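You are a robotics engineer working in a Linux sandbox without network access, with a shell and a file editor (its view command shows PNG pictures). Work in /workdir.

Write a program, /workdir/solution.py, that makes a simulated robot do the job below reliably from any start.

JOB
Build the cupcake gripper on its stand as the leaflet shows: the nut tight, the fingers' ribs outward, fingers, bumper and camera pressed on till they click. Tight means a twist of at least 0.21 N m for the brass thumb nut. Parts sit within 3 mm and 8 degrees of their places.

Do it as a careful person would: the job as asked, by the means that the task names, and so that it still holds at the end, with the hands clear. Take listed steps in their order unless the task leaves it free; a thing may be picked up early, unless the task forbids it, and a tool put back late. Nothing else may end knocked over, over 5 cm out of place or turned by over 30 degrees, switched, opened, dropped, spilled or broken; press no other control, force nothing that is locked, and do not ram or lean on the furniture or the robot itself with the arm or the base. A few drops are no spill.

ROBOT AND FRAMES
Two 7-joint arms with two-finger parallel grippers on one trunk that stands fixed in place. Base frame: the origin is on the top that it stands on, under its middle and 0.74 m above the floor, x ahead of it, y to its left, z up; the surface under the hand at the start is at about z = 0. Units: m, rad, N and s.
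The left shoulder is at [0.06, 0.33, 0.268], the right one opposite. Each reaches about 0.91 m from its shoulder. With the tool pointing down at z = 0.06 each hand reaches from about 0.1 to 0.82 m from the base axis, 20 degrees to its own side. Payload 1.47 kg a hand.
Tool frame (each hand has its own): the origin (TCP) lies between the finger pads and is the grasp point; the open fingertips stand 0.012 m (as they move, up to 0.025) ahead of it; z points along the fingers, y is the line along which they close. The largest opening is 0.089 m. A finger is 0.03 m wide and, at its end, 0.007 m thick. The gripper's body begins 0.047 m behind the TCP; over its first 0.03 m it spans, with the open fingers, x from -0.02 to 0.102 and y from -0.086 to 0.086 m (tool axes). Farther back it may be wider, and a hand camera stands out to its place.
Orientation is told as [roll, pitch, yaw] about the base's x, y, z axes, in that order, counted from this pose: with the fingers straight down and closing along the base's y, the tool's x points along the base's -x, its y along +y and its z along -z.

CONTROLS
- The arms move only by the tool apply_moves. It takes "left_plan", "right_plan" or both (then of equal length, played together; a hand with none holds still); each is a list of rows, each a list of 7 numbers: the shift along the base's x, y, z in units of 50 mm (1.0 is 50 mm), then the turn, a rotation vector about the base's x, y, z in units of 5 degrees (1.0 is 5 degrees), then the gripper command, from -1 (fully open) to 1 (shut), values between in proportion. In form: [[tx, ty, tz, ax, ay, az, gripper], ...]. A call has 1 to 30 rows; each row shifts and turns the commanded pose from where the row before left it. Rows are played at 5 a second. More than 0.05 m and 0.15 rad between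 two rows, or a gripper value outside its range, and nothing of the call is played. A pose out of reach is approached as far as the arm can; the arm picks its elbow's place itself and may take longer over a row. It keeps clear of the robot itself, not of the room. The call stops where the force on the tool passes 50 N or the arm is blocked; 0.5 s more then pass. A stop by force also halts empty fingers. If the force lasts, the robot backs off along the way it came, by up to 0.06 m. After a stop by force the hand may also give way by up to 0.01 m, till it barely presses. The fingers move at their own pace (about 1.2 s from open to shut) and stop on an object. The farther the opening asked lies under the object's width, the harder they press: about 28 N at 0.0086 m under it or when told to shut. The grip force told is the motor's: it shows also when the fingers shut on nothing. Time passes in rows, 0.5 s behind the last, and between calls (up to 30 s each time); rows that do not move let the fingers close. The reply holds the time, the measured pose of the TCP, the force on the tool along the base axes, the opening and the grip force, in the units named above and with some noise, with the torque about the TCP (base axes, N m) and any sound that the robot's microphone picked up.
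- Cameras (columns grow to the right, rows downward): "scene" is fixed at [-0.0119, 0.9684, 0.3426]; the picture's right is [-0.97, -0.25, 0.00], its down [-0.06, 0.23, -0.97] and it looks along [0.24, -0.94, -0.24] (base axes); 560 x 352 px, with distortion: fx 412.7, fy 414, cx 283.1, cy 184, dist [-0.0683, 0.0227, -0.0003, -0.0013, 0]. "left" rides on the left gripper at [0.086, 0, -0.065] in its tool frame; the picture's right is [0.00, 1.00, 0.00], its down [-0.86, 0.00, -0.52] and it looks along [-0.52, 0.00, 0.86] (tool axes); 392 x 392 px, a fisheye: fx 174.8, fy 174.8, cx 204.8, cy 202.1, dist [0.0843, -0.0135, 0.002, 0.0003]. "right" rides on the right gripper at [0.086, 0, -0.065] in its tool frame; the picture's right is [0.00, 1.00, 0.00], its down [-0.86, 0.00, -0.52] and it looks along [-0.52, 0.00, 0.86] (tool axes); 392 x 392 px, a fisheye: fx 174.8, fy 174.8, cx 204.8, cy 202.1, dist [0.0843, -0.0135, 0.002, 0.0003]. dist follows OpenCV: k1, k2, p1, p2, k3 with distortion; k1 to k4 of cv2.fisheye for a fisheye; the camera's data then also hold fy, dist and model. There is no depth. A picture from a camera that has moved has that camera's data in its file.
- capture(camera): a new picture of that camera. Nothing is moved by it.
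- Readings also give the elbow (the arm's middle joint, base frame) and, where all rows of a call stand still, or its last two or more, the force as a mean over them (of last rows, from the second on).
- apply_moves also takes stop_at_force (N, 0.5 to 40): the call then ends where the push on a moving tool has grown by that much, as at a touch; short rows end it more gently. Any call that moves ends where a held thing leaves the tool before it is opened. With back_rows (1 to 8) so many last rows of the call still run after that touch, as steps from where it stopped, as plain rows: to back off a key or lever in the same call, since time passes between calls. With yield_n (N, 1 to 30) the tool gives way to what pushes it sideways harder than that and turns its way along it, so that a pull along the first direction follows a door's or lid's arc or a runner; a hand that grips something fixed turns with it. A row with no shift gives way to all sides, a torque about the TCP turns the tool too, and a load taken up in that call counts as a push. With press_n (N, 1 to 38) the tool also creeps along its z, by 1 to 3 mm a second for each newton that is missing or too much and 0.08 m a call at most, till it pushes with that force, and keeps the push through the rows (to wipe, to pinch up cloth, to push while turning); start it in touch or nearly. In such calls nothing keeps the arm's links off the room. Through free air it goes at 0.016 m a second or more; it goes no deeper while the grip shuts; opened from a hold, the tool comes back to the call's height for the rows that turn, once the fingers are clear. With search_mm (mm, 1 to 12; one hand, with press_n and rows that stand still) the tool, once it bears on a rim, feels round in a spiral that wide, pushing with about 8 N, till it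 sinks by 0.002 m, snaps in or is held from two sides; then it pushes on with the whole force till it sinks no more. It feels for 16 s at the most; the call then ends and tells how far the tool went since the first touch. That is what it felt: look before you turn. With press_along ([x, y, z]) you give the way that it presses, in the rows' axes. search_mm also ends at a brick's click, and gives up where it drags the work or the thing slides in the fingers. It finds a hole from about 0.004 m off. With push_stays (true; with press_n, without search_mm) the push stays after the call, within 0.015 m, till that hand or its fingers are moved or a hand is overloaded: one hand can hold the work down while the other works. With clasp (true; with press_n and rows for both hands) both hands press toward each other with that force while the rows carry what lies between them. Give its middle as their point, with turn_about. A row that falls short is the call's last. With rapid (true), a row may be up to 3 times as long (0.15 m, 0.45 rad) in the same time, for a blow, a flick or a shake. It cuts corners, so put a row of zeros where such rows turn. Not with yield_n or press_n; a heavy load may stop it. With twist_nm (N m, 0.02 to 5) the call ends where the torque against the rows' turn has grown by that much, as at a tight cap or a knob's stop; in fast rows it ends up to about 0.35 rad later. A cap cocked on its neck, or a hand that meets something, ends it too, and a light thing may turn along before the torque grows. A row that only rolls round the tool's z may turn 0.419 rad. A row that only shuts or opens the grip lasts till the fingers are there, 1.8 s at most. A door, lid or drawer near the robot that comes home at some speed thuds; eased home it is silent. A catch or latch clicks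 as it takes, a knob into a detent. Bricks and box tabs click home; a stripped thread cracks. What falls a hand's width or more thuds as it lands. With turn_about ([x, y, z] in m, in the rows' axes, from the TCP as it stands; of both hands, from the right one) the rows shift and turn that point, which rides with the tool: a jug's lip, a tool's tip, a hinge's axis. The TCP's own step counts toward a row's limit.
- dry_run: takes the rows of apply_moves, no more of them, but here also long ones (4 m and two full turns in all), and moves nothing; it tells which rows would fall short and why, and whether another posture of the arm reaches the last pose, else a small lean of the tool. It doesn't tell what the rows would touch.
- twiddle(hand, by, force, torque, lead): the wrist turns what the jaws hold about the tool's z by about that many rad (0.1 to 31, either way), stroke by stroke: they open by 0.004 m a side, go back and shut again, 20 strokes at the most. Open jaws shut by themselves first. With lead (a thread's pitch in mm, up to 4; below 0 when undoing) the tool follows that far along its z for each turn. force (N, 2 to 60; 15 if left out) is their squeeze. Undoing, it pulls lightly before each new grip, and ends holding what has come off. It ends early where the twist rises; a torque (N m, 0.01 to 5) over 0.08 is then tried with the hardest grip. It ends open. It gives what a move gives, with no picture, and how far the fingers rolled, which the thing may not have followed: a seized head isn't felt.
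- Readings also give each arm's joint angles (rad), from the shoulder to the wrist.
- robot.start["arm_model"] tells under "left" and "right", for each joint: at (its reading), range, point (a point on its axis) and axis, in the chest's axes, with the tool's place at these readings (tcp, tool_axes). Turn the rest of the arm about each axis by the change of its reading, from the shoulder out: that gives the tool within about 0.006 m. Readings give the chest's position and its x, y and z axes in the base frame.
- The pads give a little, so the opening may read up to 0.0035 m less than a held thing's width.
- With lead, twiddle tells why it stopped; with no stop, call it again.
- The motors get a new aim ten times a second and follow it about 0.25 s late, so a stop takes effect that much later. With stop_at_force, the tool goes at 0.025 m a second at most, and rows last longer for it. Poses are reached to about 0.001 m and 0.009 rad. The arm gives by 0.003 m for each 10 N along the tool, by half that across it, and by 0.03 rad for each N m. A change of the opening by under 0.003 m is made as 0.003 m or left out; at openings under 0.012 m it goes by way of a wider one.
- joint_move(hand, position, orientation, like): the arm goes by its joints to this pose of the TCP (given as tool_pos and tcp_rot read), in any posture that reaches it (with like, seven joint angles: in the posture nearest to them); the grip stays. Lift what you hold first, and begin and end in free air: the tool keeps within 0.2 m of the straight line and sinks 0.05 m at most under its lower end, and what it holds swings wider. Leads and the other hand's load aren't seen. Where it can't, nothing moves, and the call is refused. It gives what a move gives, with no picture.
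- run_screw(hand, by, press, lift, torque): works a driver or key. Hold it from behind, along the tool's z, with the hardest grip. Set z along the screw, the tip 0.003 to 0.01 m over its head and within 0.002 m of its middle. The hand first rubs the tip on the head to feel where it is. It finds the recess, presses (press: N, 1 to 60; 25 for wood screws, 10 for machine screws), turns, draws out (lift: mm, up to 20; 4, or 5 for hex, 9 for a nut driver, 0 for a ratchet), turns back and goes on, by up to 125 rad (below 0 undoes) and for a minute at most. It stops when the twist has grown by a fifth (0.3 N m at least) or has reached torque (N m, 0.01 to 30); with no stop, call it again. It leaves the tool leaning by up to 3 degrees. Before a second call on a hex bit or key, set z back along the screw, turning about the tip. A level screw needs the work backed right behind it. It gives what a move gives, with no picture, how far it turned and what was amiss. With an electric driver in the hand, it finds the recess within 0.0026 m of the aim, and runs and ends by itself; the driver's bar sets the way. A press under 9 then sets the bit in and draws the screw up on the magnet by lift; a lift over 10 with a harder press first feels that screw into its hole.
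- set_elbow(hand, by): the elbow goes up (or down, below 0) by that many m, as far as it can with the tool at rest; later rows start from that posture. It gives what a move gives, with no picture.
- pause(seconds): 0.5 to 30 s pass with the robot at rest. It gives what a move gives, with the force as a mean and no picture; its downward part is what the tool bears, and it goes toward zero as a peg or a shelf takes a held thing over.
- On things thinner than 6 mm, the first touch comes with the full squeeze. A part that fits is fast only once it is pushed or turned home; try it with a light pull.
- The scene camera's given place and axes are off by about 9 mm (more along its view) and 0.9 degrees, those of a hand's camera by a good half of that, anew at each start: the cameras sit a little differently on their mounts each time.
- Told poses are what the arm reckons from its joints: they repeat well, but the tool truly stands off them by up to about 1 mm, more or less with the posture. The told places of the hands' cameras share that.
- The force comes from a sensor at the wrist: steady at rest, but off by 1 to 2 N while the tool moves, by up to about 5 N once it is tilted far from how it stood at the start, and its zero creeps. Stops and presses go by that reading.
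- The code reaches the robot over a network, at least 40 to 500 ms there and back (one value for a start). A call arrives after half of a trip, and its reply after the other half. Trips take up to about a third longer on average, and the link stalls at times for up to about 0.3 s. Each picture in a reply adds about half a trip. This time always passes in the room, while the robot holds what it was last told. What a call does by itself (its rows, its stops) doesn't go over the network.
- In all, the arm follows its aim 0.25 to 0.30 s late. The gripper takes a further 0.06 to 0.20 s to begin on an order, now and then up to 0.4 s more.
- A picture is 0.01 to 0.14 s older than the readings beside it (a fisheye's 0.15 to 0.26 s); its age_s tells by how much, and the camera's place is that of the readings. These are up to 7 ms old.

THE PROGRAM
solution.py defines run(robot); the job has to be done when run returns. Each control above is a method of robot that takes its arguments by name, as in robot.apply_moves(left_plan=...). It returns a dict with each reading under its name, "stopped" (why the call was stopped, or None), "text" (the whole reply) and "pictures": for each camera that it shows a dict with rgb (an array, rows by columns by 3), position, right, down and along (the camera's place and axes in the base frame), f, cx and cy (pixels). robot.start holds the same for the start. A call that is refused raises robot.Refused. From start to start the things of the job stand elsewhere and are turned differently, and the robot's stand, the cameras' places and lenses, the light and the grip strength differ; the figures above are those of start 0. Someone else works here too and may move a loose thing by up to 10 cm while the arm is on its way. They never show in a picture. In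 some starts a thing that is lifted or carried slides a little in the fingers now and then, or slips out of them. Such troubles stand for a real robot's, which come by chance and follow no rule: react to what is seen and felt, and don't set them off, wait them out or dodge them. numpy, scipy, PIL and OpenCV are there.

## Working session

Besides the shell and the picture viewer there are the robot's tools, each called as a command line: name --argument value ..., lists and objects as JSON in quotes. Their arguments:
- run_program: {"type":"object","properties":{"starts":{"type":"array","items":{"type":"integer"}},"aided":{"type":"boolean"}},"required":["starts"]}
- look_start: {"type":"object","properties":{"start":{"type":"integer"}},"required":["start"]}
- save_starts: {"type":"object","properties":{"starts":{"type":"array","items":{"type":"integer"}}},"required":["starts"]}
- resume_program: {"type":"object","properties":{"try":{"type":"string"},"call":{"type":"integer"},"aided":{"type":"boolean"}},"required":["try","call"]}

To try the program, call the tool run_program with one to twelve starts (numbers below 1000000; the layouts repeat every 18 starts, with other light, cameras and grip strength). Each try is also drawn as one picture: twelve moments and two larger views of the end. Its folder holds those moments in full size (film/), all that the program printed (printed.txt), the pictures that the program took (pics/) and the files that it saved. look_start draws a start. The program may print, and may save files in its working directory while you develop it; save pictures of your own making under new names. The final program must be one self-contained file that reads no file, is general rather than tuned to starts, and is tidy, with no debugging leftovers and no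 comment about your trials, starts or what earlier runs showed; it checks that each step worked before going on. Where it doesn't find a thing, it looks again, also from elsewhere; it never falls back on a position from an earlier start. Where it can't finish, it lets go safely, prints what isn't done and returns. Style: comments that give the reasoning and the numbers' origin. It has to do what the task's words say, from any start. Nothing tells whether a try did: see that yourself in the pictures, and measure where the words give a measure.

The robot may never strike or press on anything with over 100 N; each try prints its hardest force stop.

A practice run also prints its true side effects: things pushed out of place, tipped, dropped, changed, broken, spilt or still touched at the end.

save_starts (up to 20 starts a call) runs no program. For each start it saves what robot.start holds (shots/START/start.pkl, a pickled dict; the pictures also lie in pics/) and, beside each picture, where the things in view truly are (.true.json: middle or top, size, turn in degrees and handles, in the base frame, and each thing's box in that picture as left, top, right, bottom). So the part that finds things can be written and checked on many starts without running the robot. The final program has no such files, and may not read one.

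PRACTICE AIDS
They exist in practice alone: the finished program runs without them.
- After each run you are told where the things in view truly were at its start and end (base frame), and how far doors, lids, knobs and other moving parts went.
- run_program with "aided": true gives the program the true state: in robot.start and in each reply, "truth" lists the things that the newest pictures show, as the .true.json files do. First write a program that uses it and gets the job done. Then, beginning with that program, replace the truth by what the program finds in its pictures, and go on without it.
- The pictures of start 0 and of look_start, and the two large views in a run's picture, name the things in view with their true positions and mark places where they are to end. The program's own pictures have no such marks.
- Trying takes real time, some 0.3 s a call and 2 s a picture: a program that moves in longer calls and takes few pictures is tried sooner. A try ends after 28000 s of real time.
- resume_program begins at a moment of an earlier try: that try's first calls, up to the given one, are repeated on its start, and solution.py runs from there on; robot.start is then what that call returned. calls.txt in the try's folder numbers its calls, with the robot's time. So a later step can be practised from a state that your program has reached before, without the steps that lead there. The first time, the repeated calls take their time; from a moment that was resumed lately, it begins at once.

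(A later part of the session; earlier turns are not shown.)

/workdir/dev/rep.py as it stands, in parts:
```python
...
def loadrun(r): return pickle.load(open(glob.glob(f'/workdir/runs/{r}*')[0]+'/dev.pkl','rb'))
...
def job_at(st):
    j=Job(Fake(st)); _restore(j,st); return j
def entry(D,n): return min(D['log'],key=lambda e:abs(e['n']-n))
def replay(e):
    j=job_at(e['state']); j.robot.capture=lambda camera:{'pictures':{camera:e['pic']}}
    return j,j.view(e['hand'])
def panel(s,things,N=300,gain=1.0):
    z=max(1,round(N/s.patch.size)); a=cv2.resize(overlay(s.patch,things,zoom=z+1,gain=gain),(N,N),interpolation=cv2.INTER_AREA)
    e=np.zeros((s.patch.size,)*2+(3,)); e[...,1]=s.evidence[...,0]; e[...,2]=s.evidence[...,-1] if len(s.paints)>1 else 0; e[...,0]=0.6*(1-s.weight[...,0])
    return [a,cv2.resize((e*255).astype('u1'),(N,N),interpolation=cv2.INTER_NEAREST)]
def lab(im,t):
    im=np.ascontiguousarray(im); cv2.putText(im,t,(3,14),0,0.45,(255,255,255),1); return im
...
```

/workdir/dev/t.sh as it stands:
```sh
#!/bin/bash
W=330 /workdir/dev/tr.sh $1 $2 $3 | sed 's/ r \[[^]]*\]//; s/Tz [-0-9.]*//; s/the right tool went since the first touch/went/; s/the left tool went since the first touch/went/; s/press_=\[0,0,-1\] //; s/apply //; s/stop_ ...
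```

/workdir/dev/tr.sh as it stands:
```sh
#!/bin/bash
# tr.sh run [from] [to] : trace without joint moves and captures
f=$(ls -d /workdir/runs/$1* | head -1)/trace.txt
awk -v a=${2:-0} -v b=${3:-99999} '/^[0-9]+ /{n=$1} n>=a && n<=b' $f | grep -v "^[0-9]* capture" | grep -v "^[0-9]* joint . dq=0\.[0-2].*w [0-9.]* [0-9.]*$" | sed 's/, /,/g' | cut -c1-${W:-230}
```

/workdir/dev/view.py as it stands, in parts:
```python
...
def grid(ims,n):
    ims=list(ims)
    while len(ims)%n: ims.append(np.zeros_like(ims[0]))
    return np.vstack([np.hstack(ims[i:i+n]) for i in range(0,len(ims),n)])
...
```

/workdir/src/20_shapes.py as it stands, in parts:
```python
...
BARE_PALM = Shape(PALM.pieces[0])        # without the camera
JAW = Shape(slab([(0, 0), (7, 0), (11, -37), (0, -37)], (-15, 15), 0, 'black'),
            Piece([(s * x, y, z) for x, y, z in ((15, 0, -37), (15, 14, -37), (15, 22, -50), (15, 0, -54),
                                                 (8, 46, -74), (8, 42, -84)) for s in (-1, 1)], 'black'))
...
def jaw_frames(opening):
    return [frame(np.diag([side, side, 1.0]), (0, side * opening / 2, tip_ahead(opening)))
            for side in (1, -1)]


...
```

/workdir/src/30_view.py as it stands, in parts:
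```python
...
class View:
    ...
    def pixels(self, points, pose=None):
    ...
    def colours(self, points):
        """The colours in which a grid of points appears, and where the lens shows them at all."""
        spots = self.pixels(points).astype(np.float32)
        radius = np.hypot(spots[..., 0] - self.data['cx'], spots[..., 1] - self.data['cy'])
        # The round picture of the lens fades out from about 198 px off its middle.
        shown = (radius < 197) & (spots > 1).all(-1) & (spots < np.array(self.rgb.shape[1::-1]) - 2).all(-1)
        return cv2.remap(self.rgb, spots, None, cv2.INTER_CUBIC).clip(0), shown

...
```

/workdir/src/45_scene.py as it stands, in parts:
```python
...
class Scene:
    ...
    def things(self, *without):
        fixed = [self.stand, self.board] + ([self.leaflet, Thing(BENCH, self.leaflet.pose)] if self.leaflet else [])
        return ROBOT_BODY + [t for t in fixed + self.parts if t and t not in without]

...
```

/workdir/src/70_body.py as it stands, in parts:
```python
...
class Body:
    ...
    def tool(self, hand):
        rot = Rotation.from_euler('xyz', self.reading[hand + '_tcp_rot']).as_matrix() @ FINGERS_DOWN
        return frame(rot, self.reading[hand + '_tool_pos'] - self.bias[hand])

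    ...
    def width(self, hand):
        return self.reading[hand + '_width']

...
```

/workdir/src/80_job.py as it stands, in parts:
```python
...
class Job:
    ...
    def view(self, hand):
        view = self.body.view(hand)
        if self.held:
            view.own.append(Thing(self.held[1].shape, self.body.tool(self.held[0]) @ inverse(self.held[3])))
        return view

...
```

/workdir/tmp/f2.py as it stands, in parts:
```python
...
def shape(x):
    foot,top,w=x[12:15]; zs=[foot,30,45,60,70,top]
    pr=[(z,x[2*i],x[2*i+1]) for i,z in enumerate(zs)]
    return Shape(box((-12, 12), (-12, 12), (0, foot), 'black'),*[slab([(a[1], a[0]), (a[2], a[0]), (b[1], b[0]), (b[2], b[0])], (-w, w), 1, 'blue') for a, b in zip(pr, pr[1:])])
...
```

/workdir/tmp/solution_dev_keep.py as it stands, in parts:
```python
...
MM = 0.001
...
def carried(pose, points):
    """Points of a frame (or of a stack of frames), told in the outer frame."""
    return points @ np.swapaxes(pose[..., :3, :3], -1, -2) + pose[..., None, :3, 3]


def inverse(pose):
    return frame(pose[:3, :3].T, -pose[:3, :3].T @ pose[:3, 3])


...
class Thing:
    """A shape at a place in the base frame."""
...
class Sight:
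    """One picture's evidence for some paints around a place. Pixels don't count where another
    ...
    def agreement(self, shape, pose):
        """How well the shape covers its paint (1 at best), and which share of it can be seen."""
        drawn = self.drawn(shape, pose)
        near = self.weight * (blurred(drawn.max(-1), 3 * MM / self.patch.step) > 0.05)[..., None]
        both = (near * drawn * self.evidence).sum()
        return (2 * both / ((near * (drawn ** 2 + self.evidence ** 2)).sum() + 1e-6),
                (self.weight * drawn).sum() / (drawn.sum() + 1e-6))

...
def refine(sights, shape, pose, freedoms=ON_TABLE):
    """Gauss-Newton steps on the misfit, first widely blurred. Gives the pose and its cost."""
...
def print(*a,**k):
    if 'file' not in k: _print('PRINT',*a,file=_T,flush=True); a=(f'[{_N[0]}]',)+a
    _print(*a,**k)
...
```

```bash
cd /workdir && export OMP_NUM_THREADS=1 && cat tmp/v.py; grep -n "capture" runs/023_start34/trace.txt | awk -F'[: ]' '$2>585 && $2<620' | tr '\n' ' '; grep -n "capture" runs/023_start35/trace.txt | awk -F'[: ]' '$2>140 && $2<160'| tr '\n' ' '; cat src/30_view.py
```

```text
exec(open('dev/rep.py').read())
# v.py run:n:kind:x,y ...
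ims=[]
for a in sys.argv[1:]:
    r,n,k,xy=a.split(':'); D=loadrun(r); e=entry(D,int(n)); j,v=replay(e); k=KINDS[k]; spot=np.array([*map(float,xy.split(',')),12][:3])*MM
    near=[p for p in j.scene.of_kind(k) if np.linalg.norm((p.middle-spot)[:2])<0.03]; p=near[0] if near else None
    s=j.scene.sight(v,k,spot,p)
    out=[]
    for rest in range(len(k.rests)):
        pose,c=identify([s],k,spot,[rest]); out.append((round(c),rest,np.round(np.array(s.agreement(k.shape,pose),float),2).tolist(),pose))
    out.sort(key=lambda o:o[0]); print(a,e['n'],'dist %.2f'%np.linalg.norm(v.eye-spot),[o[:3] for o in out[:3]], p and np.round(np.array(s.agreement(k.shape,p.pose),float),2))
    ims+=[lab(x,f"{r} {e['n']}") for x in panel(s,[Thing(k.shape,out[0][3])],N=300)]
wr('tmp/a.png',grid(ims,min(len(ims),6)))
719:589 capture left 728:595 capture left 742:605 capture right 756:615 capture left 191:144 capture left 198:148 capture left 203:151 capture left 211:154 capture left 216:157 capture left 

# --------------------------------------------------------------------------
# Pictures
# --------------------------------------------------------------------------

class View:
    """A picture of a hand's fisheye, with the camera's frame (right, down, along)."""

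    def __init__(self, picture, correction=np.eye(4)):
        self.data = picture
        self.rgb = np.asarray(picture['rgb'], np.float32)
        self.told = frame(np.column_stack([picture[k] for k in ('right', 'down', 'along')]),
                          picture['position'])
        self.pose = self.told @ correction
        self.own = []               # the robot's moving parts, as they stood
        self.table = self.table_colour()

    @property
    def eye(self):
        return self.pose[:3, 3]

    def pixels(self, points, pose=None):
        pose = self.pose if pose is None else pose
        rays = (points - pose[:3, 3]) @ pose[:3, :3]
        across = np.hypot(rays[..., 0], rays[..., 1]) + 1e-12
        angle = np.arctan2(across, rays[..., 2])
        bent = angle * np.polyval([*self.data['dist'][::-1], 1], angle ** 2) / across
        return np.stack([self.data['cx'] + self.data['f'] * bent * rays[..., 0],
                         self.data['cy'] + self.data['fy'] * bent * rays[..., 1]], -1)

    def colours(self, points):
        """The colours in which a grid of points appears, and where the lens shows them at all."""
        spots = self.pixels(points).astype(np.float32)
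        radius = np.hypot(spots[..., 0] - self.data['cx'], spots[..., 1] - self.data['cy'])
        # The round picture of the lens fades out from about 198 px off its middle.
        shown = (radius < 197) & (spots > 1).all(-1) & (spots < np.array(self.rgb.shape[1::-1]) - 2).all(-1)
        return cv2.remap(self.rgb, spots, None, cv2.INTER_CUBIC).clip(0), shown

    def table_colour(self):
        """The brown of the table top. All colours are judged against it, which takes
        out the light and the camera's cast."""
        spread = np.linspace(-1.2, 1.2, 50) * max(self.eye[2], 0.2)
        ground = np.stack([*np.meshgrid(spread, spread), np.zeros((50, 50))], -1) + self.eye * (1, 1, 0)
        rgb, shown = self.colours(ground)
        red, green, blue = rgb.transpose(2, 0, 1)
        brown = shown & (green > 45) & (abs(red - 1.27 * green) < 0.17 * green) \
            & (abs(blue - 0.76 * green) < 0.13 * green)
        return np.median(rgb[brown if brown.sum() > 30 else shown], axis=0) + 1e-3


class Patch:
    """What a view shows around a point, redrawn on a plane through that point."""

    def __init__(self, view, centre, half, size, level=False):
        self.view, self.centre, self.size, self.step = view, np.array(centre), size, 2 * half / size
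        along = -EZ if level else unit(centre - view.eye)
        right = EX if level else unit(np.cross(view.pose[:3, 1], along))
        self.axes = np.column_stack([right, np.cross(along, right), along])
        self.foot = (self.centre - view.eye) @ self.axes
        rows, cols = np.indices((size, size))
        self.rgb, self.shown = view.colours(self.points(cols, rows))

    def points(self, cols, rows):
        offsets = (np.stack([cols, rows], -1) - (self.size - 1) / 2) * self.step
        return self.centre + offsets @ self.axes[:, :2].T

    def spots(self, points):
        """Columns and rows of points; those that aren't in front are left out."""
        rays = (points - self.view.eye) @ self.axes
        rays = rays[rays[:, 2] > 0.02 * self.foot[2]]
        return (rays[:, :2] * self.foot[2] / rays[:, 2:] - self.foot[:2]) / self.step + (self.size - 1) / 2

    def fill(self, image, points, colour, zoom=1):
        spots = (self.spots(points) + 0.5) * zoom - 0.5
        if len(spots) > 2:
            outline = cv2.convexHull(np.round(spots.clip(-2e4, 2e4) * 16).astype(np.int32))
            cv2.fillConvexPoly(image, outline, colour, shift=4)

    def cover(self, things, margin, counts=lambda piece, top: True):
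        """The mask of what the things' pieces hide, widened by a margin. They are drawn from
        low to high, so a piece that doesn't count clears the mask where it lies over others."""
        mask = np.zeros((self.size, self.size), np.uint8)
        outlines = [(carried(thing.pose, piece.dots), piece) for thing in things for piece in thing.shape.pieces]
        for points, piece in sorted(outlines, key=lambda outline: outline[0][:, 2].max()):
            self.fill(mask, points, int(counts(piece, points[:, 2].max())))
        return cv2.distanceTransform(1 - mask, cv2.DIST_L2, 3) * self.step <= margin

    def draw(self, shape, pose, paints):
        """Which share of each pixel shows each paint of a shape (drawn three times as fine)."""
        image = np.zeros((3 * self.size, 3 * self.size, len(paints)), np.uint8)
        eye = (self.view.eye - pose[:3, 3]) @ pose[:3, :3]
        for piece in sorted(shape.pieces, key=lambda p: -np.linalg.norm(p.middle - eye)):
            self.fill(image, carried(pose, piece.corners), [255 * shows_as(piece.paint, p) for p in paints], 3)
        small = cv2.resize(image, (self.size, self.size), interpolation=cv2.INTER_AREA)
        return small.reshape(self.size, self.size, -1).astype(np.float32) / 255

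    def evidence(self, paint):
        """How surely each pixel shows a paint, from 0 to 1."""
        rgb = self.rgb / self.view.table
        # In a glint on brass the red is cut off at 255; it is really about as strong as the green.
        glint = (self.rgb[..., 0] > 235) & (self.rgb[..., 2] < 0.7 * self.rgb[..., 1])
        rgb[glint, 0] = rgb[glint, :2].max(-1)
        light = rgb.mean(-1)
        tint = (rgb[..., 0] - rgb[..., 1] + 1j * (rgb[..., 2] - rgb[..., 1])) / (light + 0.02)
        if paint == 'table':
            return ramp(abs(tint - GREY / 5), 0.2, 0.12) * ramp(light, 0.3, 0.45)
        if paint in TINTS:
            share = tint / TINTS[paint][0]      # 0 on the table, 1 on the paint
            off_hue = abs(np.angle(share)) / DEG - TINTS[paint][1]
            found = ramp(share.real, 0.25, 0.75) * ramp(off_hue, 6, -6) * ramp(light, 0.15, 0.3)
            if paint == 'brass':
                # In a stronger glint the green is cut off too; a grey as bright would have 1.2 times
                # as much blue. Where it is all white, it counts as far as it borders on brass.
                washed = self.rgb[..., 1] > 240
                found = np.maximum(found, washed * (self.rgb[..., 2] < 240) * ramp(rgb[..., 2] - 1.16 * rgb[..., 1], 0, -0.3))
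                found = np.maximum(found, ndimage.binary_propagation(found > 0.5, mask=washed | (found > 0.5)) & washed)
            return found
        # Glare greys the table too, by up to half: grey counts from the table's own nearby.
        share = tint / GREY
        bare = self.shown & (abs(share - 0.2) < 0.45) & (light > 0.6)
        reach = 0.015 / self.step
        glare = blurred(bare * share.real, reach) / (blurred(bare, reach) + 0.02)
        grey = ramp((share.real - glare) / (1 - glare), 0.3, 0.75) * ramp(abs(np.angle(share)) / DEG, 55, 40)
        dark = ramp(light, 0.45, 0.3)       # near black the hue is noise; no shadow is as dark
        if paint == 'cool':
            return np.maximum(grey, dark)
        not_blue = ramp(share.real, 2.3, 1.7)       # the fingers' blue lies on beyond grey
        if paint == 'white':
            return not_blue * grey * ramp(light, 0.5, 0.75)
        return not_blue * np.maximum(grey * (ramp(light, 0.95, 0.7) if paint == 'black' else 1), dark)


# A paint's tint is red less green and (imaginary) blue less green, over the mean of the
# three, with the table's colour as 1, 1, 1. With it, the degrees that its hue may stray.
TINTS = {'orange': (0.49 - 0.43j, 23), 'red': (1.1 + 0.02j, 22), 'green': (-0.79 - 0.51j, 35),
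         'blue': (-0.57 + 0.62j, 35), 'brass': (0.06 - 0.62j, 23)}
GREY = -0.165 + 0.21j
GREYS = ('white', 'metal', 'black')


def shows_as(paint, sought):
    return paint in {'grey': GREYS, 'cool': (*GREYS, 'blue')}.get(sought, (sought,))


def ramp(value, none, full):
    return np.clip((value - none) / (full - none), 0, 1).astype(np.float32)


def blurred(image, sigma):
    return cv2.GaussianBlur(image.astype(np.float32), (0, 0), sigma).reshape(image.shape)
```

```bash
cd /workdir && export OMP_NUM_THREADS=1 && python3 tmp/v.py 023_start34:589:camera:241,-400 023_start34:595:camera:241,-400 023_start34:605:camera:241,-400 023_start35:148:mount:103,431 023_start35:151:mount:103,431 023_start33:238:mount:100,-198
```

```text
023_start34:589:camera:241,-400 589 dist 0.18 [(116, 1, [0.97, 1.0]), (362, 2, [0.92, 1.0]), (817, 0, [0.79, 1.0])] [0.96 1.  ]
023_start34:595:camera:241,-400 595 dist 0.18 [(398, 1, [0.85, 1.0]), (1155, 0, [0.69, 1.0]), (1560, 2, [0.62, 1.0])] [0.82 1.  ]
023_start34:605:camera:241,-400 605 dist 0.18 [(121, 1, [0.97, 1.0]), (436, 2, [0.9, 1.0]), (884, 0, [0.77, 1.0])] [0.91 1.  ]
023_start35:148:mount:103,431 148 dist 0.21 [(28, 0, [0.98, 1.0]), (55, 5, [0.97, 1.0]), (104, 2, [0.94, 1.0])] [0.76 1.  ]
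023_start35:151:mount:103,431 151 dist 0.17 [(70, 1, [0.9, 0.55]), (84, 3, [0.89, 0.43]), (116, 7, [0.84, 0.49])] [0.8  0.79]
023_start33:238:mount:100,-198 237 dist 0.47 [(0, 0, [0.0, 0.0]), (0, 1, [0.0, 0.0]), (0, 2, [0.0, 0.0])] None
```

View /workdir/tmp/a.png

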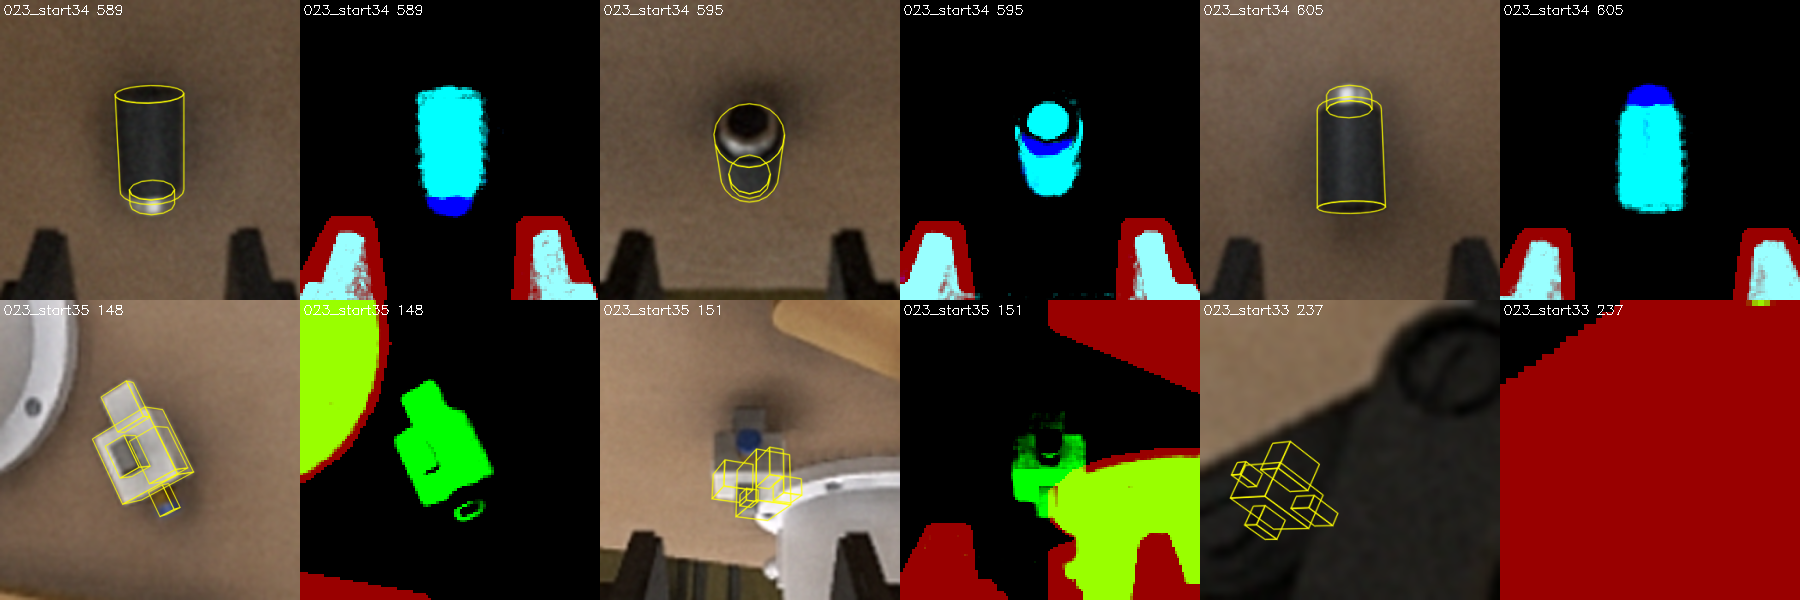

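```bash
cd /workdir && export OMP_NUM_THREADS=1 && dev/t.sh 023_start33 215 262 | grep -v "^[0-9]* [lr] " | cut -c1-200; cat > tmp/held.py <<'E'
exec(open('dev/rep.py').read())
ims=[]
for a in sys.argv[1:]:
    r,n=a.split(':'); D=loadrun(r); e=entry(D,int(n)); j=job_at(e['state']); j.robot.capture=lambda camera:{'pictures':{camera:e['pic']}}
    hand,part,pinch,grip=j.held; tool=j.body.tool(hand); pose=tool@inverse(grip)
    s=Sight(j.body.view(hand),Thing(part.shape,pose).middle,part.shape.radius+0.025,part.kind.paints,j.scene.things(),level=1)
    seen=refine([s],part.shape,pose,np.r_[tool[:3,0],0,0,0][None])[0]
    print(a,e['n'],np.round(np.array([s.agreement(part.shape,pose),s.agreement(part.shape,seen)],float),2).tolist(),(seen-pose)[:3,3].round(4))
    ims+=[lab(x,f"{r} {e['n']}") for x in panel(s,[Thing(part.shape,pose),Thing(part.shape,seen)],N=300)]
wr('tmp/a.png',grid(ims,min(len(ims),6)))
E
python3 tmp/held.py 023_start33:237 023_start33:259 023_start31:176 023_start50:333 023_start18:376 023_start18:596; for a in "023_start31 170 177" "023_start50 328 334" "023_start18 370 377" "023_start18 590 597"; do dev/t.sh $a | grep HELD; done
```

```text
INSPECT True mount@[432.6,-165.1,87.0] y-46 r0 d0.17 [0.95 0.86]  truth[-0.6,0.1,0.0] yaw-45.0 tilt0 hub hub@[403.2,-134.8,73.5] y-46 r0 d0.16  truth[-0.2,-0.2,0.5] yaw13
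STATE 217 mount
CHOSE mount@[44.4,141.2,19.0] y-59 r0 d0.17 right pinch0 lean0 open44 cost1.6/0.4 final=True goal[435.5,-103.5,68.0] cpu43
    ~ mount@[44.8,141.2,19.0] y-59 r0 d0.17 by 0.5  truth[0.2,-0.2,0.0] yaw-59.0 tilt0
    HELD mount@[433.0,-105.3,108.3] y44 r0 d0.00 tilt0  truth[-1.0,-0.7,-0.3] yaw44.0 tilt0
PRINT Trying again: the mount has slid by 23 mm in the jaws.
    HELD mount@[319.6,-359.7,69.2] y-0 r0 d0.00 tilt0  truth[22.4,-0.3,-0.2] yaw0.0 tilt0
    + new nut@[194.9,-574.3,8.0] y0 r0 d0.32  truth[31.1,390.3,-0.0] yaw-118.0 tilt0
    ~ mount@[341.1,-361.4,19.0] y0 r0 d0.18 by 21.2  truth[0.9,0.4,-0.0] yaw0.0 tilt0
    + new nut@[211.2,-596.2,8.0] y0 r0 d0.33  truth[14.8,412.2,-0.0] yaw-118.0 tilt0
STATE 247 mount
CHOSE mount@[341.1,-361.4,19.0] y0 r0 d0.18 right pinch0 lean0 open44 cost1.4/0.4 final=True goal[435.5,-103.5,68.0] cpu46
    ~ mount@[341.1,-361.3,19.0] y0 r0 d0.17 by 0.1  truth[0.9,0.3,0.0] yaw0.0 tilt0
    + new nut@[151.8,-573.3,8.0] y0 r0 d0.32  truth[74.2,389.3,-0.0] yaw-118.0 tilt0
    + new nut@[175.4,-607.8,8.0] y0 r0 d0.32  truth[50.6,423.8,-0.0] yaw-118.0 tilt0
    HELD mount@[433.4,-105.4,107.8] y44 r0 d0.00 tilt0  truth[0.6,0.4,0.2] yaw44.0 tilt0
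PRINT Trying again: the mount has slid by 20 mm in the jaws.
023_start33:237 237 [[0.41, 0.44], [0.49, 0.25]] [-0.0165 -0.0161  0.    ]
023_start33:259 259 [[0.52, 0.45], [0.55, 0.27]] [-0.0147 -0.0141 -0.0001]
023_start31:176 176 [[0.94, 0.67], [0.97, 0.63]] [ 0.0048  0.     -0.    ]
023_start50:333 333 [[0.8, 0.48], [0.89, 0.55]] [0.0051 0.0001 0.    ]
023_start18:376 376 [[0.77, 0.48], [0.87, 0.44]] [0.    0.012 0.   ]
023_start18:596 596 [[0.94, 0.48], [0.95, 0.45]] [ 0.     -0.0045 -0.    ]
    HELD mount@[298.0,-29.9,108.2] y-180 r0 d0.00 tilt0  truth[-0.0,-0.1,-5.2] yaw-180.0 tilt2
    HELD mount@[382.9,-130.1,108.0] y1 r0 d0.00 tilt0  truth[2.1,0.1,-5.0] yaw1.0 tilt2
    HELD finger@[340.1,27.0,152.1] y-90 r0 d0.00 tilt0  truth[-1.1,1.0,-14.1] yaw-90.0 tilt1
    HELD finger@[339.6,111.9,152.9] y90 r0 d0.00 tilt0  truth[0.4,-0.9,-1.9] yaw90.0 tilt0
```

View /workdir/tmp/a.png

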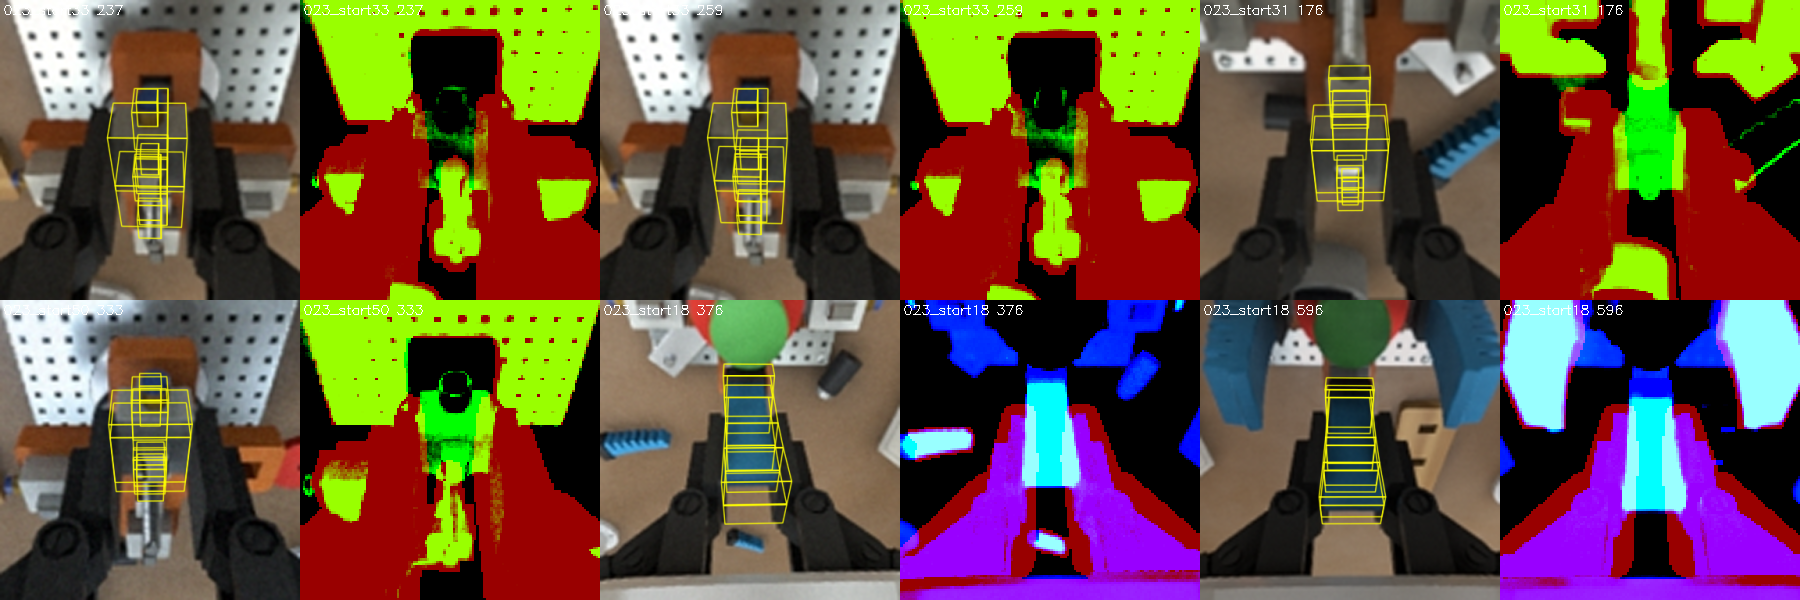

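```bash
cd /workdir && dev/t.sh 023_start21 165 210 | grep -v "^[0-9]* [lr] " | grep -v STATE| cut -c1-140; echo; dev/t.sh 023_start31 240 256 | grep -v "^[0-9]* [lr] " | grep -v STATE| cut -c1-140;  dev/t.sh 023_start31 530 575 | grep -v STATE| cut -c1-150
```

```text
    HELD disc@[340.1,71.1,135.0] y15 r0 d0.00 tilt0  truth[-0.1,-0.1,-0.0] yaw35.0 tilt0
INSPECT True disc@[340.0,70.8,91.5] y15 r0 d0.16 [0.98 0.83]  truth[-0.0,-0.8,0.5] yaw34.0 tilt0 hub hub@[340.0,70.8,73.5] y90 r0 d0.16  tru
CHOSE nut@[423.7,-29.4,8.0] y0 r0 d0.23 left pinch8 lean0 open49 cost0.0/0.0 final=True goal[340.0,70.8,103.0] cpu28
    ~ nut@[418.8,-32.2,14.6] y-66 r1 d0.16 by 24.3  truth[5.2,2.2,-6.6] yaw177.0 tilt0
    ~ finger@[339.8,-78.2,11.2] y-178 r2 d0.18 by 0.9  truth[0.2,0.2,-0.2] yaw-179.0 tilt92
    ~ finger@[436.0,-141.6,11.2] y-111 r2 d0.14 by 1.0  truth[0.0,-0.4,-0.2] yaw-111.0 tilt92
PRINT Trying again: the nut is not where it was.
CHOSE nut@[418.8,-32.2,14.6] y-66 r1 d0.16 right pinch0 lean19 open36 cost1.2/0.2 final=False goal[396.0,266.9,14.6] cpu30
    ~ nut@[419.0,-30.3,14.6] y-80 r1 d0.16 by 5.1  truth[5.0,0.3,-6.6] yaw177.0 tilt0
    ~ finger@[340.1,-77.2,11.2] y-179 r2 d0.15 by 1.3  truth[-0.1,-0.8,-0.2] yaw-179.0 tilt92
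PRINT Trying again: the nut is not where it was.
CHOSE nut@[419.0,-30.3,14.6] y-80 r1 d0.16 right pinch0 lean19 open36 cost1.0/0.4 final=False goal[396.0,266.9,14.6] cpu33
    ~ nut@[419.5,-28.4,14.6] y-104 r1 d0.16 by 7.1  truth[4.5,-1.6,-6.6] yaw177.0 tilt0
    ~ finger@[340.0,-77.2,11.2] y-179 r2 d0.16 by 0.1  truth[0.0,-0.8,-0.2] yaw-179.0 tilt92
PRINT Trying again: the nut is not where it was.
CHOSE nut@[419.5,-28.4,14.6] y-104 r1 d0.16 right pinch0 lean19 open49 cost0.2/0.1 final=False goal[393.1,256.0,14.6] cpu35
    ~ nut@[430.3,-28.4,14.6] y102 r1 d0.18 by 32.2  truth[-6.3,-1.6,-6.6] yaw177.0 tilt0
    ~ finger@[458.2,69.0,11.2] y-43 r2 d0.17 by 2.4  truth[-0.2,-0.0,-0.2] yaw-42.0 tilt92
PRINT Trying again: the nut is not where it was.
CHOSE nut@[430.3,-28.4,14.6] y102 r1 d0.18 left pinch0 lean26 open36 cost1.2/1.9 final=False goal[400.0,260.0,0.0] cpu37
    ~ nut@[424.2,-29.6,8.0] y-124 r0 d0.17 by 26.2  truth[-0.2,-0.4,0.0] yaw177.0 tilt0
    ~ finger@[340.7,-77.7,11.2] y-178 r2 d0.11 by 1.2  truth[-0.7,-0.3,-0.2] yaw-179.0 tilt92
    ~ finger@[436.4,-141.4,11.2] y-111 r2 d0.19 by 0.8  truth[-0.4,-0.6,-0.2] yaw-111.0 tilt92
PRINT Trying again: the nut is not where it was.
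CHOSE nut@[424.2,-29.6,8.0] y-124 r0 d0.17 left pinch6 lean0 open49 cost0.0/0.0 final=True goal[340.0,70.8,103.0] cpu42

    ~ nut@[303.3,-235.1,14.6] y-70 r1 d0.18 by 26.9  truth[-7.3,1.1,-6.6] yaw-95.0 tilt0
    ~ bumper@[409.6,-287.7,8.5] y0 r0 d0.16 by 1.4  truth[1.4,0.7,0.5] yaw-170.0 tilt0
PRINT Trying again: the nut is not where it was.
CHOSE nut@[303.3,-235.1,14.6] y-70 r1 d0.18 left pinch5 lean27 open49 cost0.5/1.7 final=False goal[400.0,160.0,0.0] cpu33
    ~ nut@[296.0,-234.3,8.0] y-34 r0 d0.17 by 24.7  truth[0.0,0.3,-0.0] yaw-95.0 tilt0
PRINT Trying again: the nut is not where it was.
CHOSE nut@[296.0,-234.3,8.0] y-34 r0 d0.17 left pinch10 lean0 open49 cost0.0/0.0 final=True goal[340.3,-29.8,103.0] cpu36
    ~ nut@[297.5,-234.6,8.0] y-34 r0 d0.18 by 1.5  truth[-1.5,0.6,-0.0] yaw-95.0 tilt0
    ~ bumper@[409.6,-287.5,8.5] y0 r0 d0.17 by 0.2  truth[1.4,0.5,0.5] yaw-170.0 tilt0
535 r n=3 p [212.8,-2.8,93.4] F [-0.9,0.4,0.0]  w 44.0 0.0
    ~ camera@[230.9,1.5,12.0] y-95 r1 d0.17 by 9.5  truth[-0.9,0.5,-0.0] yaw175.0 tilt90
PRINT Trying again: the camera is not where it was.
CHOSE camera@[230.9,1.5,12.0] y-95 r1 d0.17 left pinch1 lean29 open44 cost0.9/1.2 final=False goal[340.0,-240.0,0.0] cpu69
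548 l n=3 p [206.8,-31.7,88.3] F [0.0,0.6,0.3]  w 44.0 0.1
    ~ camera@[231.0,3.5,12.0] y-95 r1 d0.18 by 2.0  truth[-1.0,-1.5,-0.0] yaw175.0 tilt90
550 l s5 n=5 d=[13.8,21.0,-42.2] p [221.3,-11.0,46.4] F [-0.1,0.6,0.3]  w 44.0 0.1
551 l s5 n=2 d=[-0.7,0.3,-0.3] p [220.1,-10.0,45.8] F [0.4,0.9,0.0]  w 44.0 0.1
552 l s5 n=2 d=[0.5,-0.7,0.3] p [220.8,-11.4,46.3] F [0.2,0.7,0.2]  w 44.0 0.0
553 l s5 n=6 d=[3.0,5.4,-10.7] p [222.7,-8.5,39.9] F [-0.3,0.7,0.9]  w 44.0 0.1 stopped in row 6: FORCE
554 l n=5 d=[-15.2,-21.4,48.2] p [206.8,-30.3,88.1] F [0.4,0.7,0.0]  w 44.0 0.0
    ~ camera@[230.6,2.9,12.0] y-95 r1 d0.18 by 0.9  truth[-0.6,-0.9,-0.0] yaw175.0 tilt90
PRINT Trying again: the hand touched something on its way in.
CHOSE camera@[230.6,2.9,12.0] y-95 r1 d0.18 right pinch1 lean29 open44 cost4.7/1.4 final=False goal[340.0,-240.0,0.0] cpu75
    ~ camera@[230.0,2.6,12.0] y-95 r1 d0.17 by 0.9  truth[-0.0,-0.6,-0.0] yaw175.0 tilt90
569 r s5 n=5 d=[12.5,19.7,-41.9] p [219.1,-12.3,45.9] F [-0.6,0.2,0.1]  w 44.0 0.1
570 r s5 n=5 d=[3.3,4.5,-10.3] p [221.6,-8.8,38.0] F [-1.1,-0.1,0.0]  w 44.0 0.1 stopped in row 5: FORCE
571 r n=5 d=[-16.0,-22.6,50.1] p [205.2,-31.1,88.1] F [-0.6,0.1,0.3]  w 44.0 0.1
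    ~ camera@[230.1,2.2,12.0] y-95 r1 d0.17 by 0.6  truth[-0.1,-0.2,-0.0] yaw175.0 tilt90
PRINT Trying again: the hand touched something on its way in.
CHOSE camera@[230.1,2.2,12.0] y-95 r1 d0.17 right pinch1 lean15 open44 cost0.9/0.2 final=False goal[350.7,-258.6,12.0] cpu78
```

```bash
cd /workdir && export OMP_NUM_THREADS=1 && python3 tmp/v.py 023_start21:174:nut:424,-30 023_start21:186:nut:424,-30 023_start21:194:nut:424,-30 023_start31:251:nut:296,-234 023_start21:206:nut:424,-30 023_start31:554:camera:230,2; python3 tmp/touch.py 023_start31 553 570; cat tmp/touch.py; sed -n '/^class Room/,/def body_gaps/p' src/50_arm.py; sed -n '/^def hand_points/,/^class Room/p' src/50_arm.py
```

```text
023_start21:174:nut:424,-30 174 dist 0.16 [(127, 1, [0.88, 0.93]), (414, 0, [0.72, 0.95])] [0.71 0.97]
023_start21:186:nut:424,-30 186 dist 0.17 [(62, 1, [0.96, 1.0]), (68, 0, [0.95, 1.0])] [0.93 1.  ]
023_start21:194:nut:424,-30 194 dist 0.18 [(48, 1, [0.96, 1.0]), (55, 0, [0.96, 1.0])] [0.79 1.  ]
023_start31:251:nut:296,-234 251 dist 0.17 [(102, 1, [0.9, 1.0]), (208, 0, [0.84, 1.0])] [0.83 1.  ]
023_start21:206:nut:424,-30 206 dist 0.17 [(38, 0, [0.97, 1.0]), (140, 1, [0.91, 1.0])] [0.76 1.  ]
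023_start31:554:camera:230,2 555 dist 0.18 [(349, 1, [0.87, 1.0]), (760, 0, [0.78, 0.92]), (950, 2, [0.73, 0.81])] [0.87 1.  ]
553 table 5.8 [15. 29. 23.]
   None  [340. -30.  61.] 8.5 [ 15. -28.  23.] [256. -15.  21.]
   camera  [231.   1.  12.] 9.9 [15. 22. 23.] [208. -11.   8.]
   mount  [298. -30.  87.] 7.5 [ 12. -55. -40.] [265. -40.  85.]
   finger  [298. -30. 136.] 8.7 [  8. -68. -51.] [274. -42.  99.]
   mount true [298. -30.  87.] 7.3 [ 12. -55. -40.] [265. -40.  85.]
   camera true [230.   2.  12.] 1.6 [  1. -25.  23.] [253.  -3.  25.]
   finger true [297. -30. 136.] 8.0 [  8. -68. -51.] [274. -42.  99.]
570 table 3.8 [15. 29. 23.]
   None  [340. -30.  61.] 8.0 [ 15. -29.  23.] [256. -16.  19.]
   camera  [231.   3.  12.] 9.3 [ 15. -22.  23.] [249. -16.  17.]
   mount  [298. -30.  87.] 6.8 [  3. -68. -51.] [273. -39.  99.]
   finger  [298. -30. 136.] 10.1 [  3. -68. -51.] [273. -39.  99.]
   mount true [298. -30.  87.] 6.8 [  3. -68. -51.] [273. -39.  99.]
   camera true [230.   2.  12.] 0.7 [  1. -25.  23.] [252.  -3.  23.]
   finger true [297. -30. 136.] 9.4 [  3. -68. -51.] [273. -39.  99.]
exec(open('dev/rep.py').read())
import re,sys
run=sys.argv[1]; D=loadrun(run)
for n in map(int,sys.argv[2:]):
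    l=[l for l in open(glob.glob(f'runs/{run}*')[0]+'/trace.txt') if l.startswith(f'{n} ')][0]
    m=re.match(r'(\d+) \w+ (.) .* p (\[.*?\]) r (\[.*?\]) .* w ([0-9.]+) (.*)',l)
    T=frame(Rotation.from_euler('xyz',np.radians(eval(m[4]))).as_matrix()@FINGERS_DOWN,np.array(eval(m[3]))/1000)
    e=max((e for e in D['log'] if e['n']<=n),key=lambda e:e['n']); j=job_at(e['state'])
    P=hand_points(float(m[5])/1000)[0]; H=carried(T,P); print(n,'table',round(H[:,2].min()*1000,1),(P[H[:,2].argmin()]*1000).round())
    for t in j.scene.things()+truth_parts(e):
        d=t.distance(H)
        if d.min()<0.012: print('  ',getattr(t,'kind',None) and t.kind.name,'true' if getattr(t,'seen_from',1)==0 else '',(t.middle*1000).round(),round(d.min()*1000,1),(P[d.argmin()]*1000).round(),(H[d.argmin()]*1000).round())
class Room:
    """What one arm, with its hand at an opening and perhaps a load, has to keep clear of."""

    def __init__(self, arm, things, opening, load=None, other_arm=None):
        self.arm, self.things, self.other_arm = arm, things, other_arm
        self.points, self.radii = hand_points(opening)
        self.hand, self.hand_radii = self.points[::2], self.radii[::2]
        if load is not None:
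            self.points, self.radii = np.vstack([self.points, load]), np.r_[self.radii, np.zeros(len(load))]

    def hand_gaps(self, tools):
        return np.minimum(gaps(carried(tools, self.points), self.radii, self.things),
                          gaps(carried(tools, self.hand), self.hand_radii, GUARDED, table=False))

    def body_gaps(self, q):
def hand_points(opening):
    """Points on the gripper (tool frame) and their radii; the sparse ones have 3 mm to spare."""
    pads, links = (np.vstack([carried(jaw, skin) for jaw in jaw_frames(opening)]) for skin in JAW_SKINS)
    points = np.vstack([pads, links, PALM_SKIN])
    return points, np.where(np.arange(len(points)) < len(pads), 0, 3 * MM)


def gaps(points, radii, things, enough=0.04, table=True):
    """For each set of balls [set, ball], its least distance from the things and the table."""
    radii = np.broadcast_to(radii, points.shape[:2])
    least = np.minimum((points[..., 2] - radii).min(1) if table else np.full(len(points), enough), enough)
    low, high, widest = points.min((0, 1)), points.max((0, 1)), radii.max()
    for thing in things:
        middle, reach = thing.middle, thing.shape.radius + enough
        if np.linalg.norm(middle - middle.clip(low, high)) < reach + widest:
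            near = ((points - middle) ** 2).sum(-1) < (reach + radii) ** 2
            np.minimum.at(least, np.nonzero(near)[0], thing.distance(points[near]) - radii[near])
    return least


def ball_gaps(points, radii, others, other_radii):
    """The same against other balls [set, ball]."""
    squares = (points ** 2).sum(-1)[..., None] + (others ** 2).sum(-1)[:, None] - 2 * points @ others.transpose(0, 2, 1)
    return (np.sqrt(squares.clip(0)) - radii[:, None] - other_radii).min((1, 2))


def straight(a, b, step=0.01, angle=0.08):
    """Poses on the straight way from a to b, without a."""
    twist = rotation_between(a, b)
    shift = b[:3, 3] - a[:3, 3]
    count = max(1, int(np.ceil(max(np.linalg.norm(shift) / step, np.linalg.norm(twist) / angle) - 1e-6)))
    return [frame(turn(t * twist) @ a[:3, :3], a[:3, 3] + t * shift) for t in np.arange(1, count + 1) / count]


def through(poses, step=0.01):
    """Poses along a chain of straight ways, with its start."""
    return np.array([poses[0]] + [p for a, b in zip(poses, poses[1:]) for p in straight(a, b, step)])


class Room:
```

View /workdir/tmp/a.png

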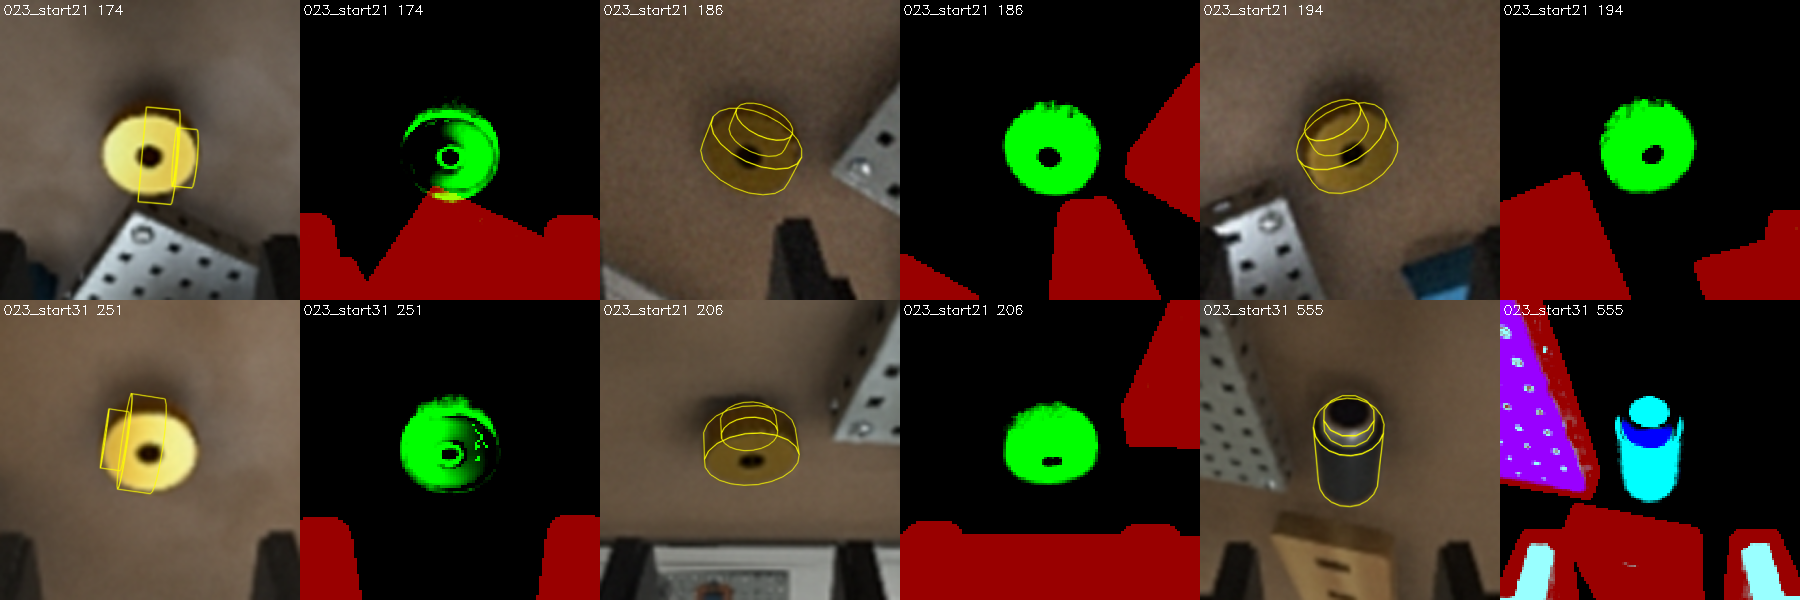

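```bash
cd /workdir && export OMP_NUM_THREADS=1 && cat > tmp/jaw.py <<'E'
exec(open('dev/rep.py').read())
D=loadrun('023_start31'); ims=[]
want=[88.7,60,44,24]
for w in want:
    e=min(D['log'],key=lambda e:abs(e['state']['reading'][e['hand']+'_width']*1000-w)+(e['n']<30 and w<88)); j,v=replay(e)
    im=cv2.resize((v.rgb.clip(0,255)/255)**0.6*255,None,fx=2,fy=2,interpolation=cv2.INTER_CUBIC).clip(0,255).astype('u1').copy()
    for t in v.own:
        if t.shape in (JAW,BARE_PALM) and np.linalg.norm(t.middle-v.eye)<0.16:
            for p in t.shape.pieces:
                for s in p.hull.simplices:
                    for a,b in ((0,1),(1,2),(0,2)):
                        P=v.pixels(carried(t.pose,np.linspace(p.corners[s[a]],p.corners[s[b]],10)))*2
                        cv2.polylines(im,[P.astype(np.int32)],False,(255,255,0),1)
    ims.append(lab(im[400:],'w %.0f'%(j.body.width(e['hand'])*1000)))
wr('tmp/a.png',grid(ims,2))
E
python3 tmp/jaw.py
```

```text
(no output)
```

View /workdir/tmp/a.png

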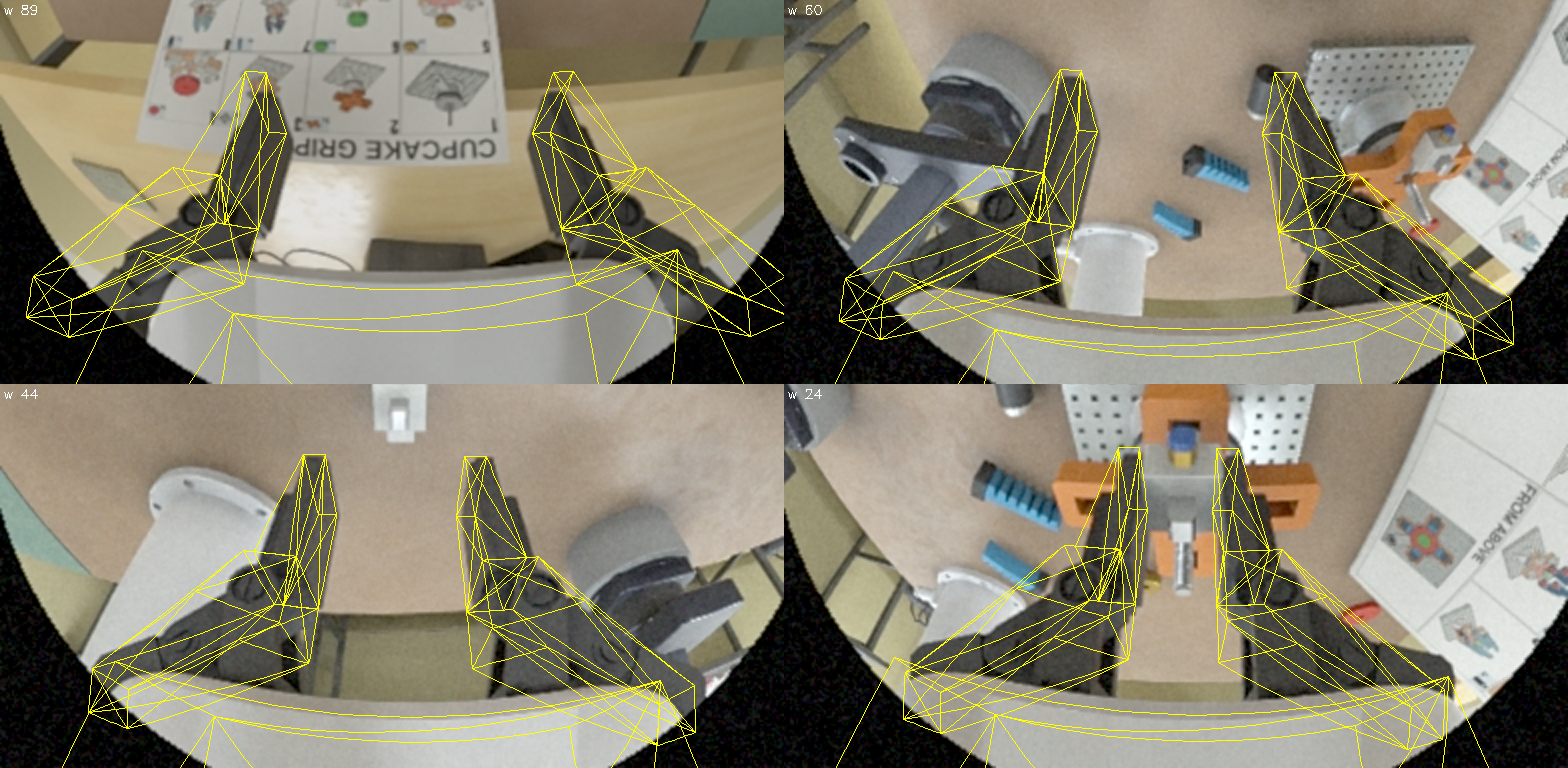

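```bash
cd /workdir && export OMP_NUM_THREADS=1 && cat > tmp/jaw2.py <<'E'
exec(open('dev/rep.py').read())
D=loadrun('023_start31'); ims=[]
for w in [88.7,60,44,24,14]:
    es=[e for e in D['log'] if abs(e['state']['reading'][e['hand']+'_width']*1000-w)<1.5 and e['n']>20]
    acc=[]
    for e in es[:14]:
        j,v=replay(e); T=j.body.tool(e['hand'])
        Y,Z=np.meshgrid(np.arange(-10,100,0.25),np.arange(30,-80,-0.25))
        for s in (1,-1):
            P=np.stack([np.full(Y.shape,8.),s*Y,Z],-1)*MM
            rgb,sh=v.colours(P@T[:3,:3].T+T[:3,3]); 
            if s==1: acc.append(rgb)
    im=(np.percentile(acc,70,axis=0).clip(0,255)/255)**0.6*255; im=np.ascontiguousarray(im.astype('u1'))
    px=lambda y,z:(int((y+10)*4),int((30-z)*4))
    for y in range(0,100,10): cv2.line(im,px(y,30),px(y,-80),(0,120,255),1)
    for z in range(-70,30,10): cv2.line(im,px(-10,z),px(100,z),(0,120,255) if z else (255,0,0),1)
    ww=j.body.width(e['hand'])
    for p in JAW.pieces:
        c=carried(jaw_frames(ww)[0],p.corners)/MM
        cv2.polylines(im,[cv2.convexHull(np.array([px(*q[1:]) for q in c],np.int32))],True,(255,255,0),1)
    ims.append(lab(im,'w %.0f n=%d'%(ww*1000,len(acc))))
wr('tmp/a.png',grid(ims,3))
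E
python3 tmp/jaw2.py
```

```text
(no output)
```

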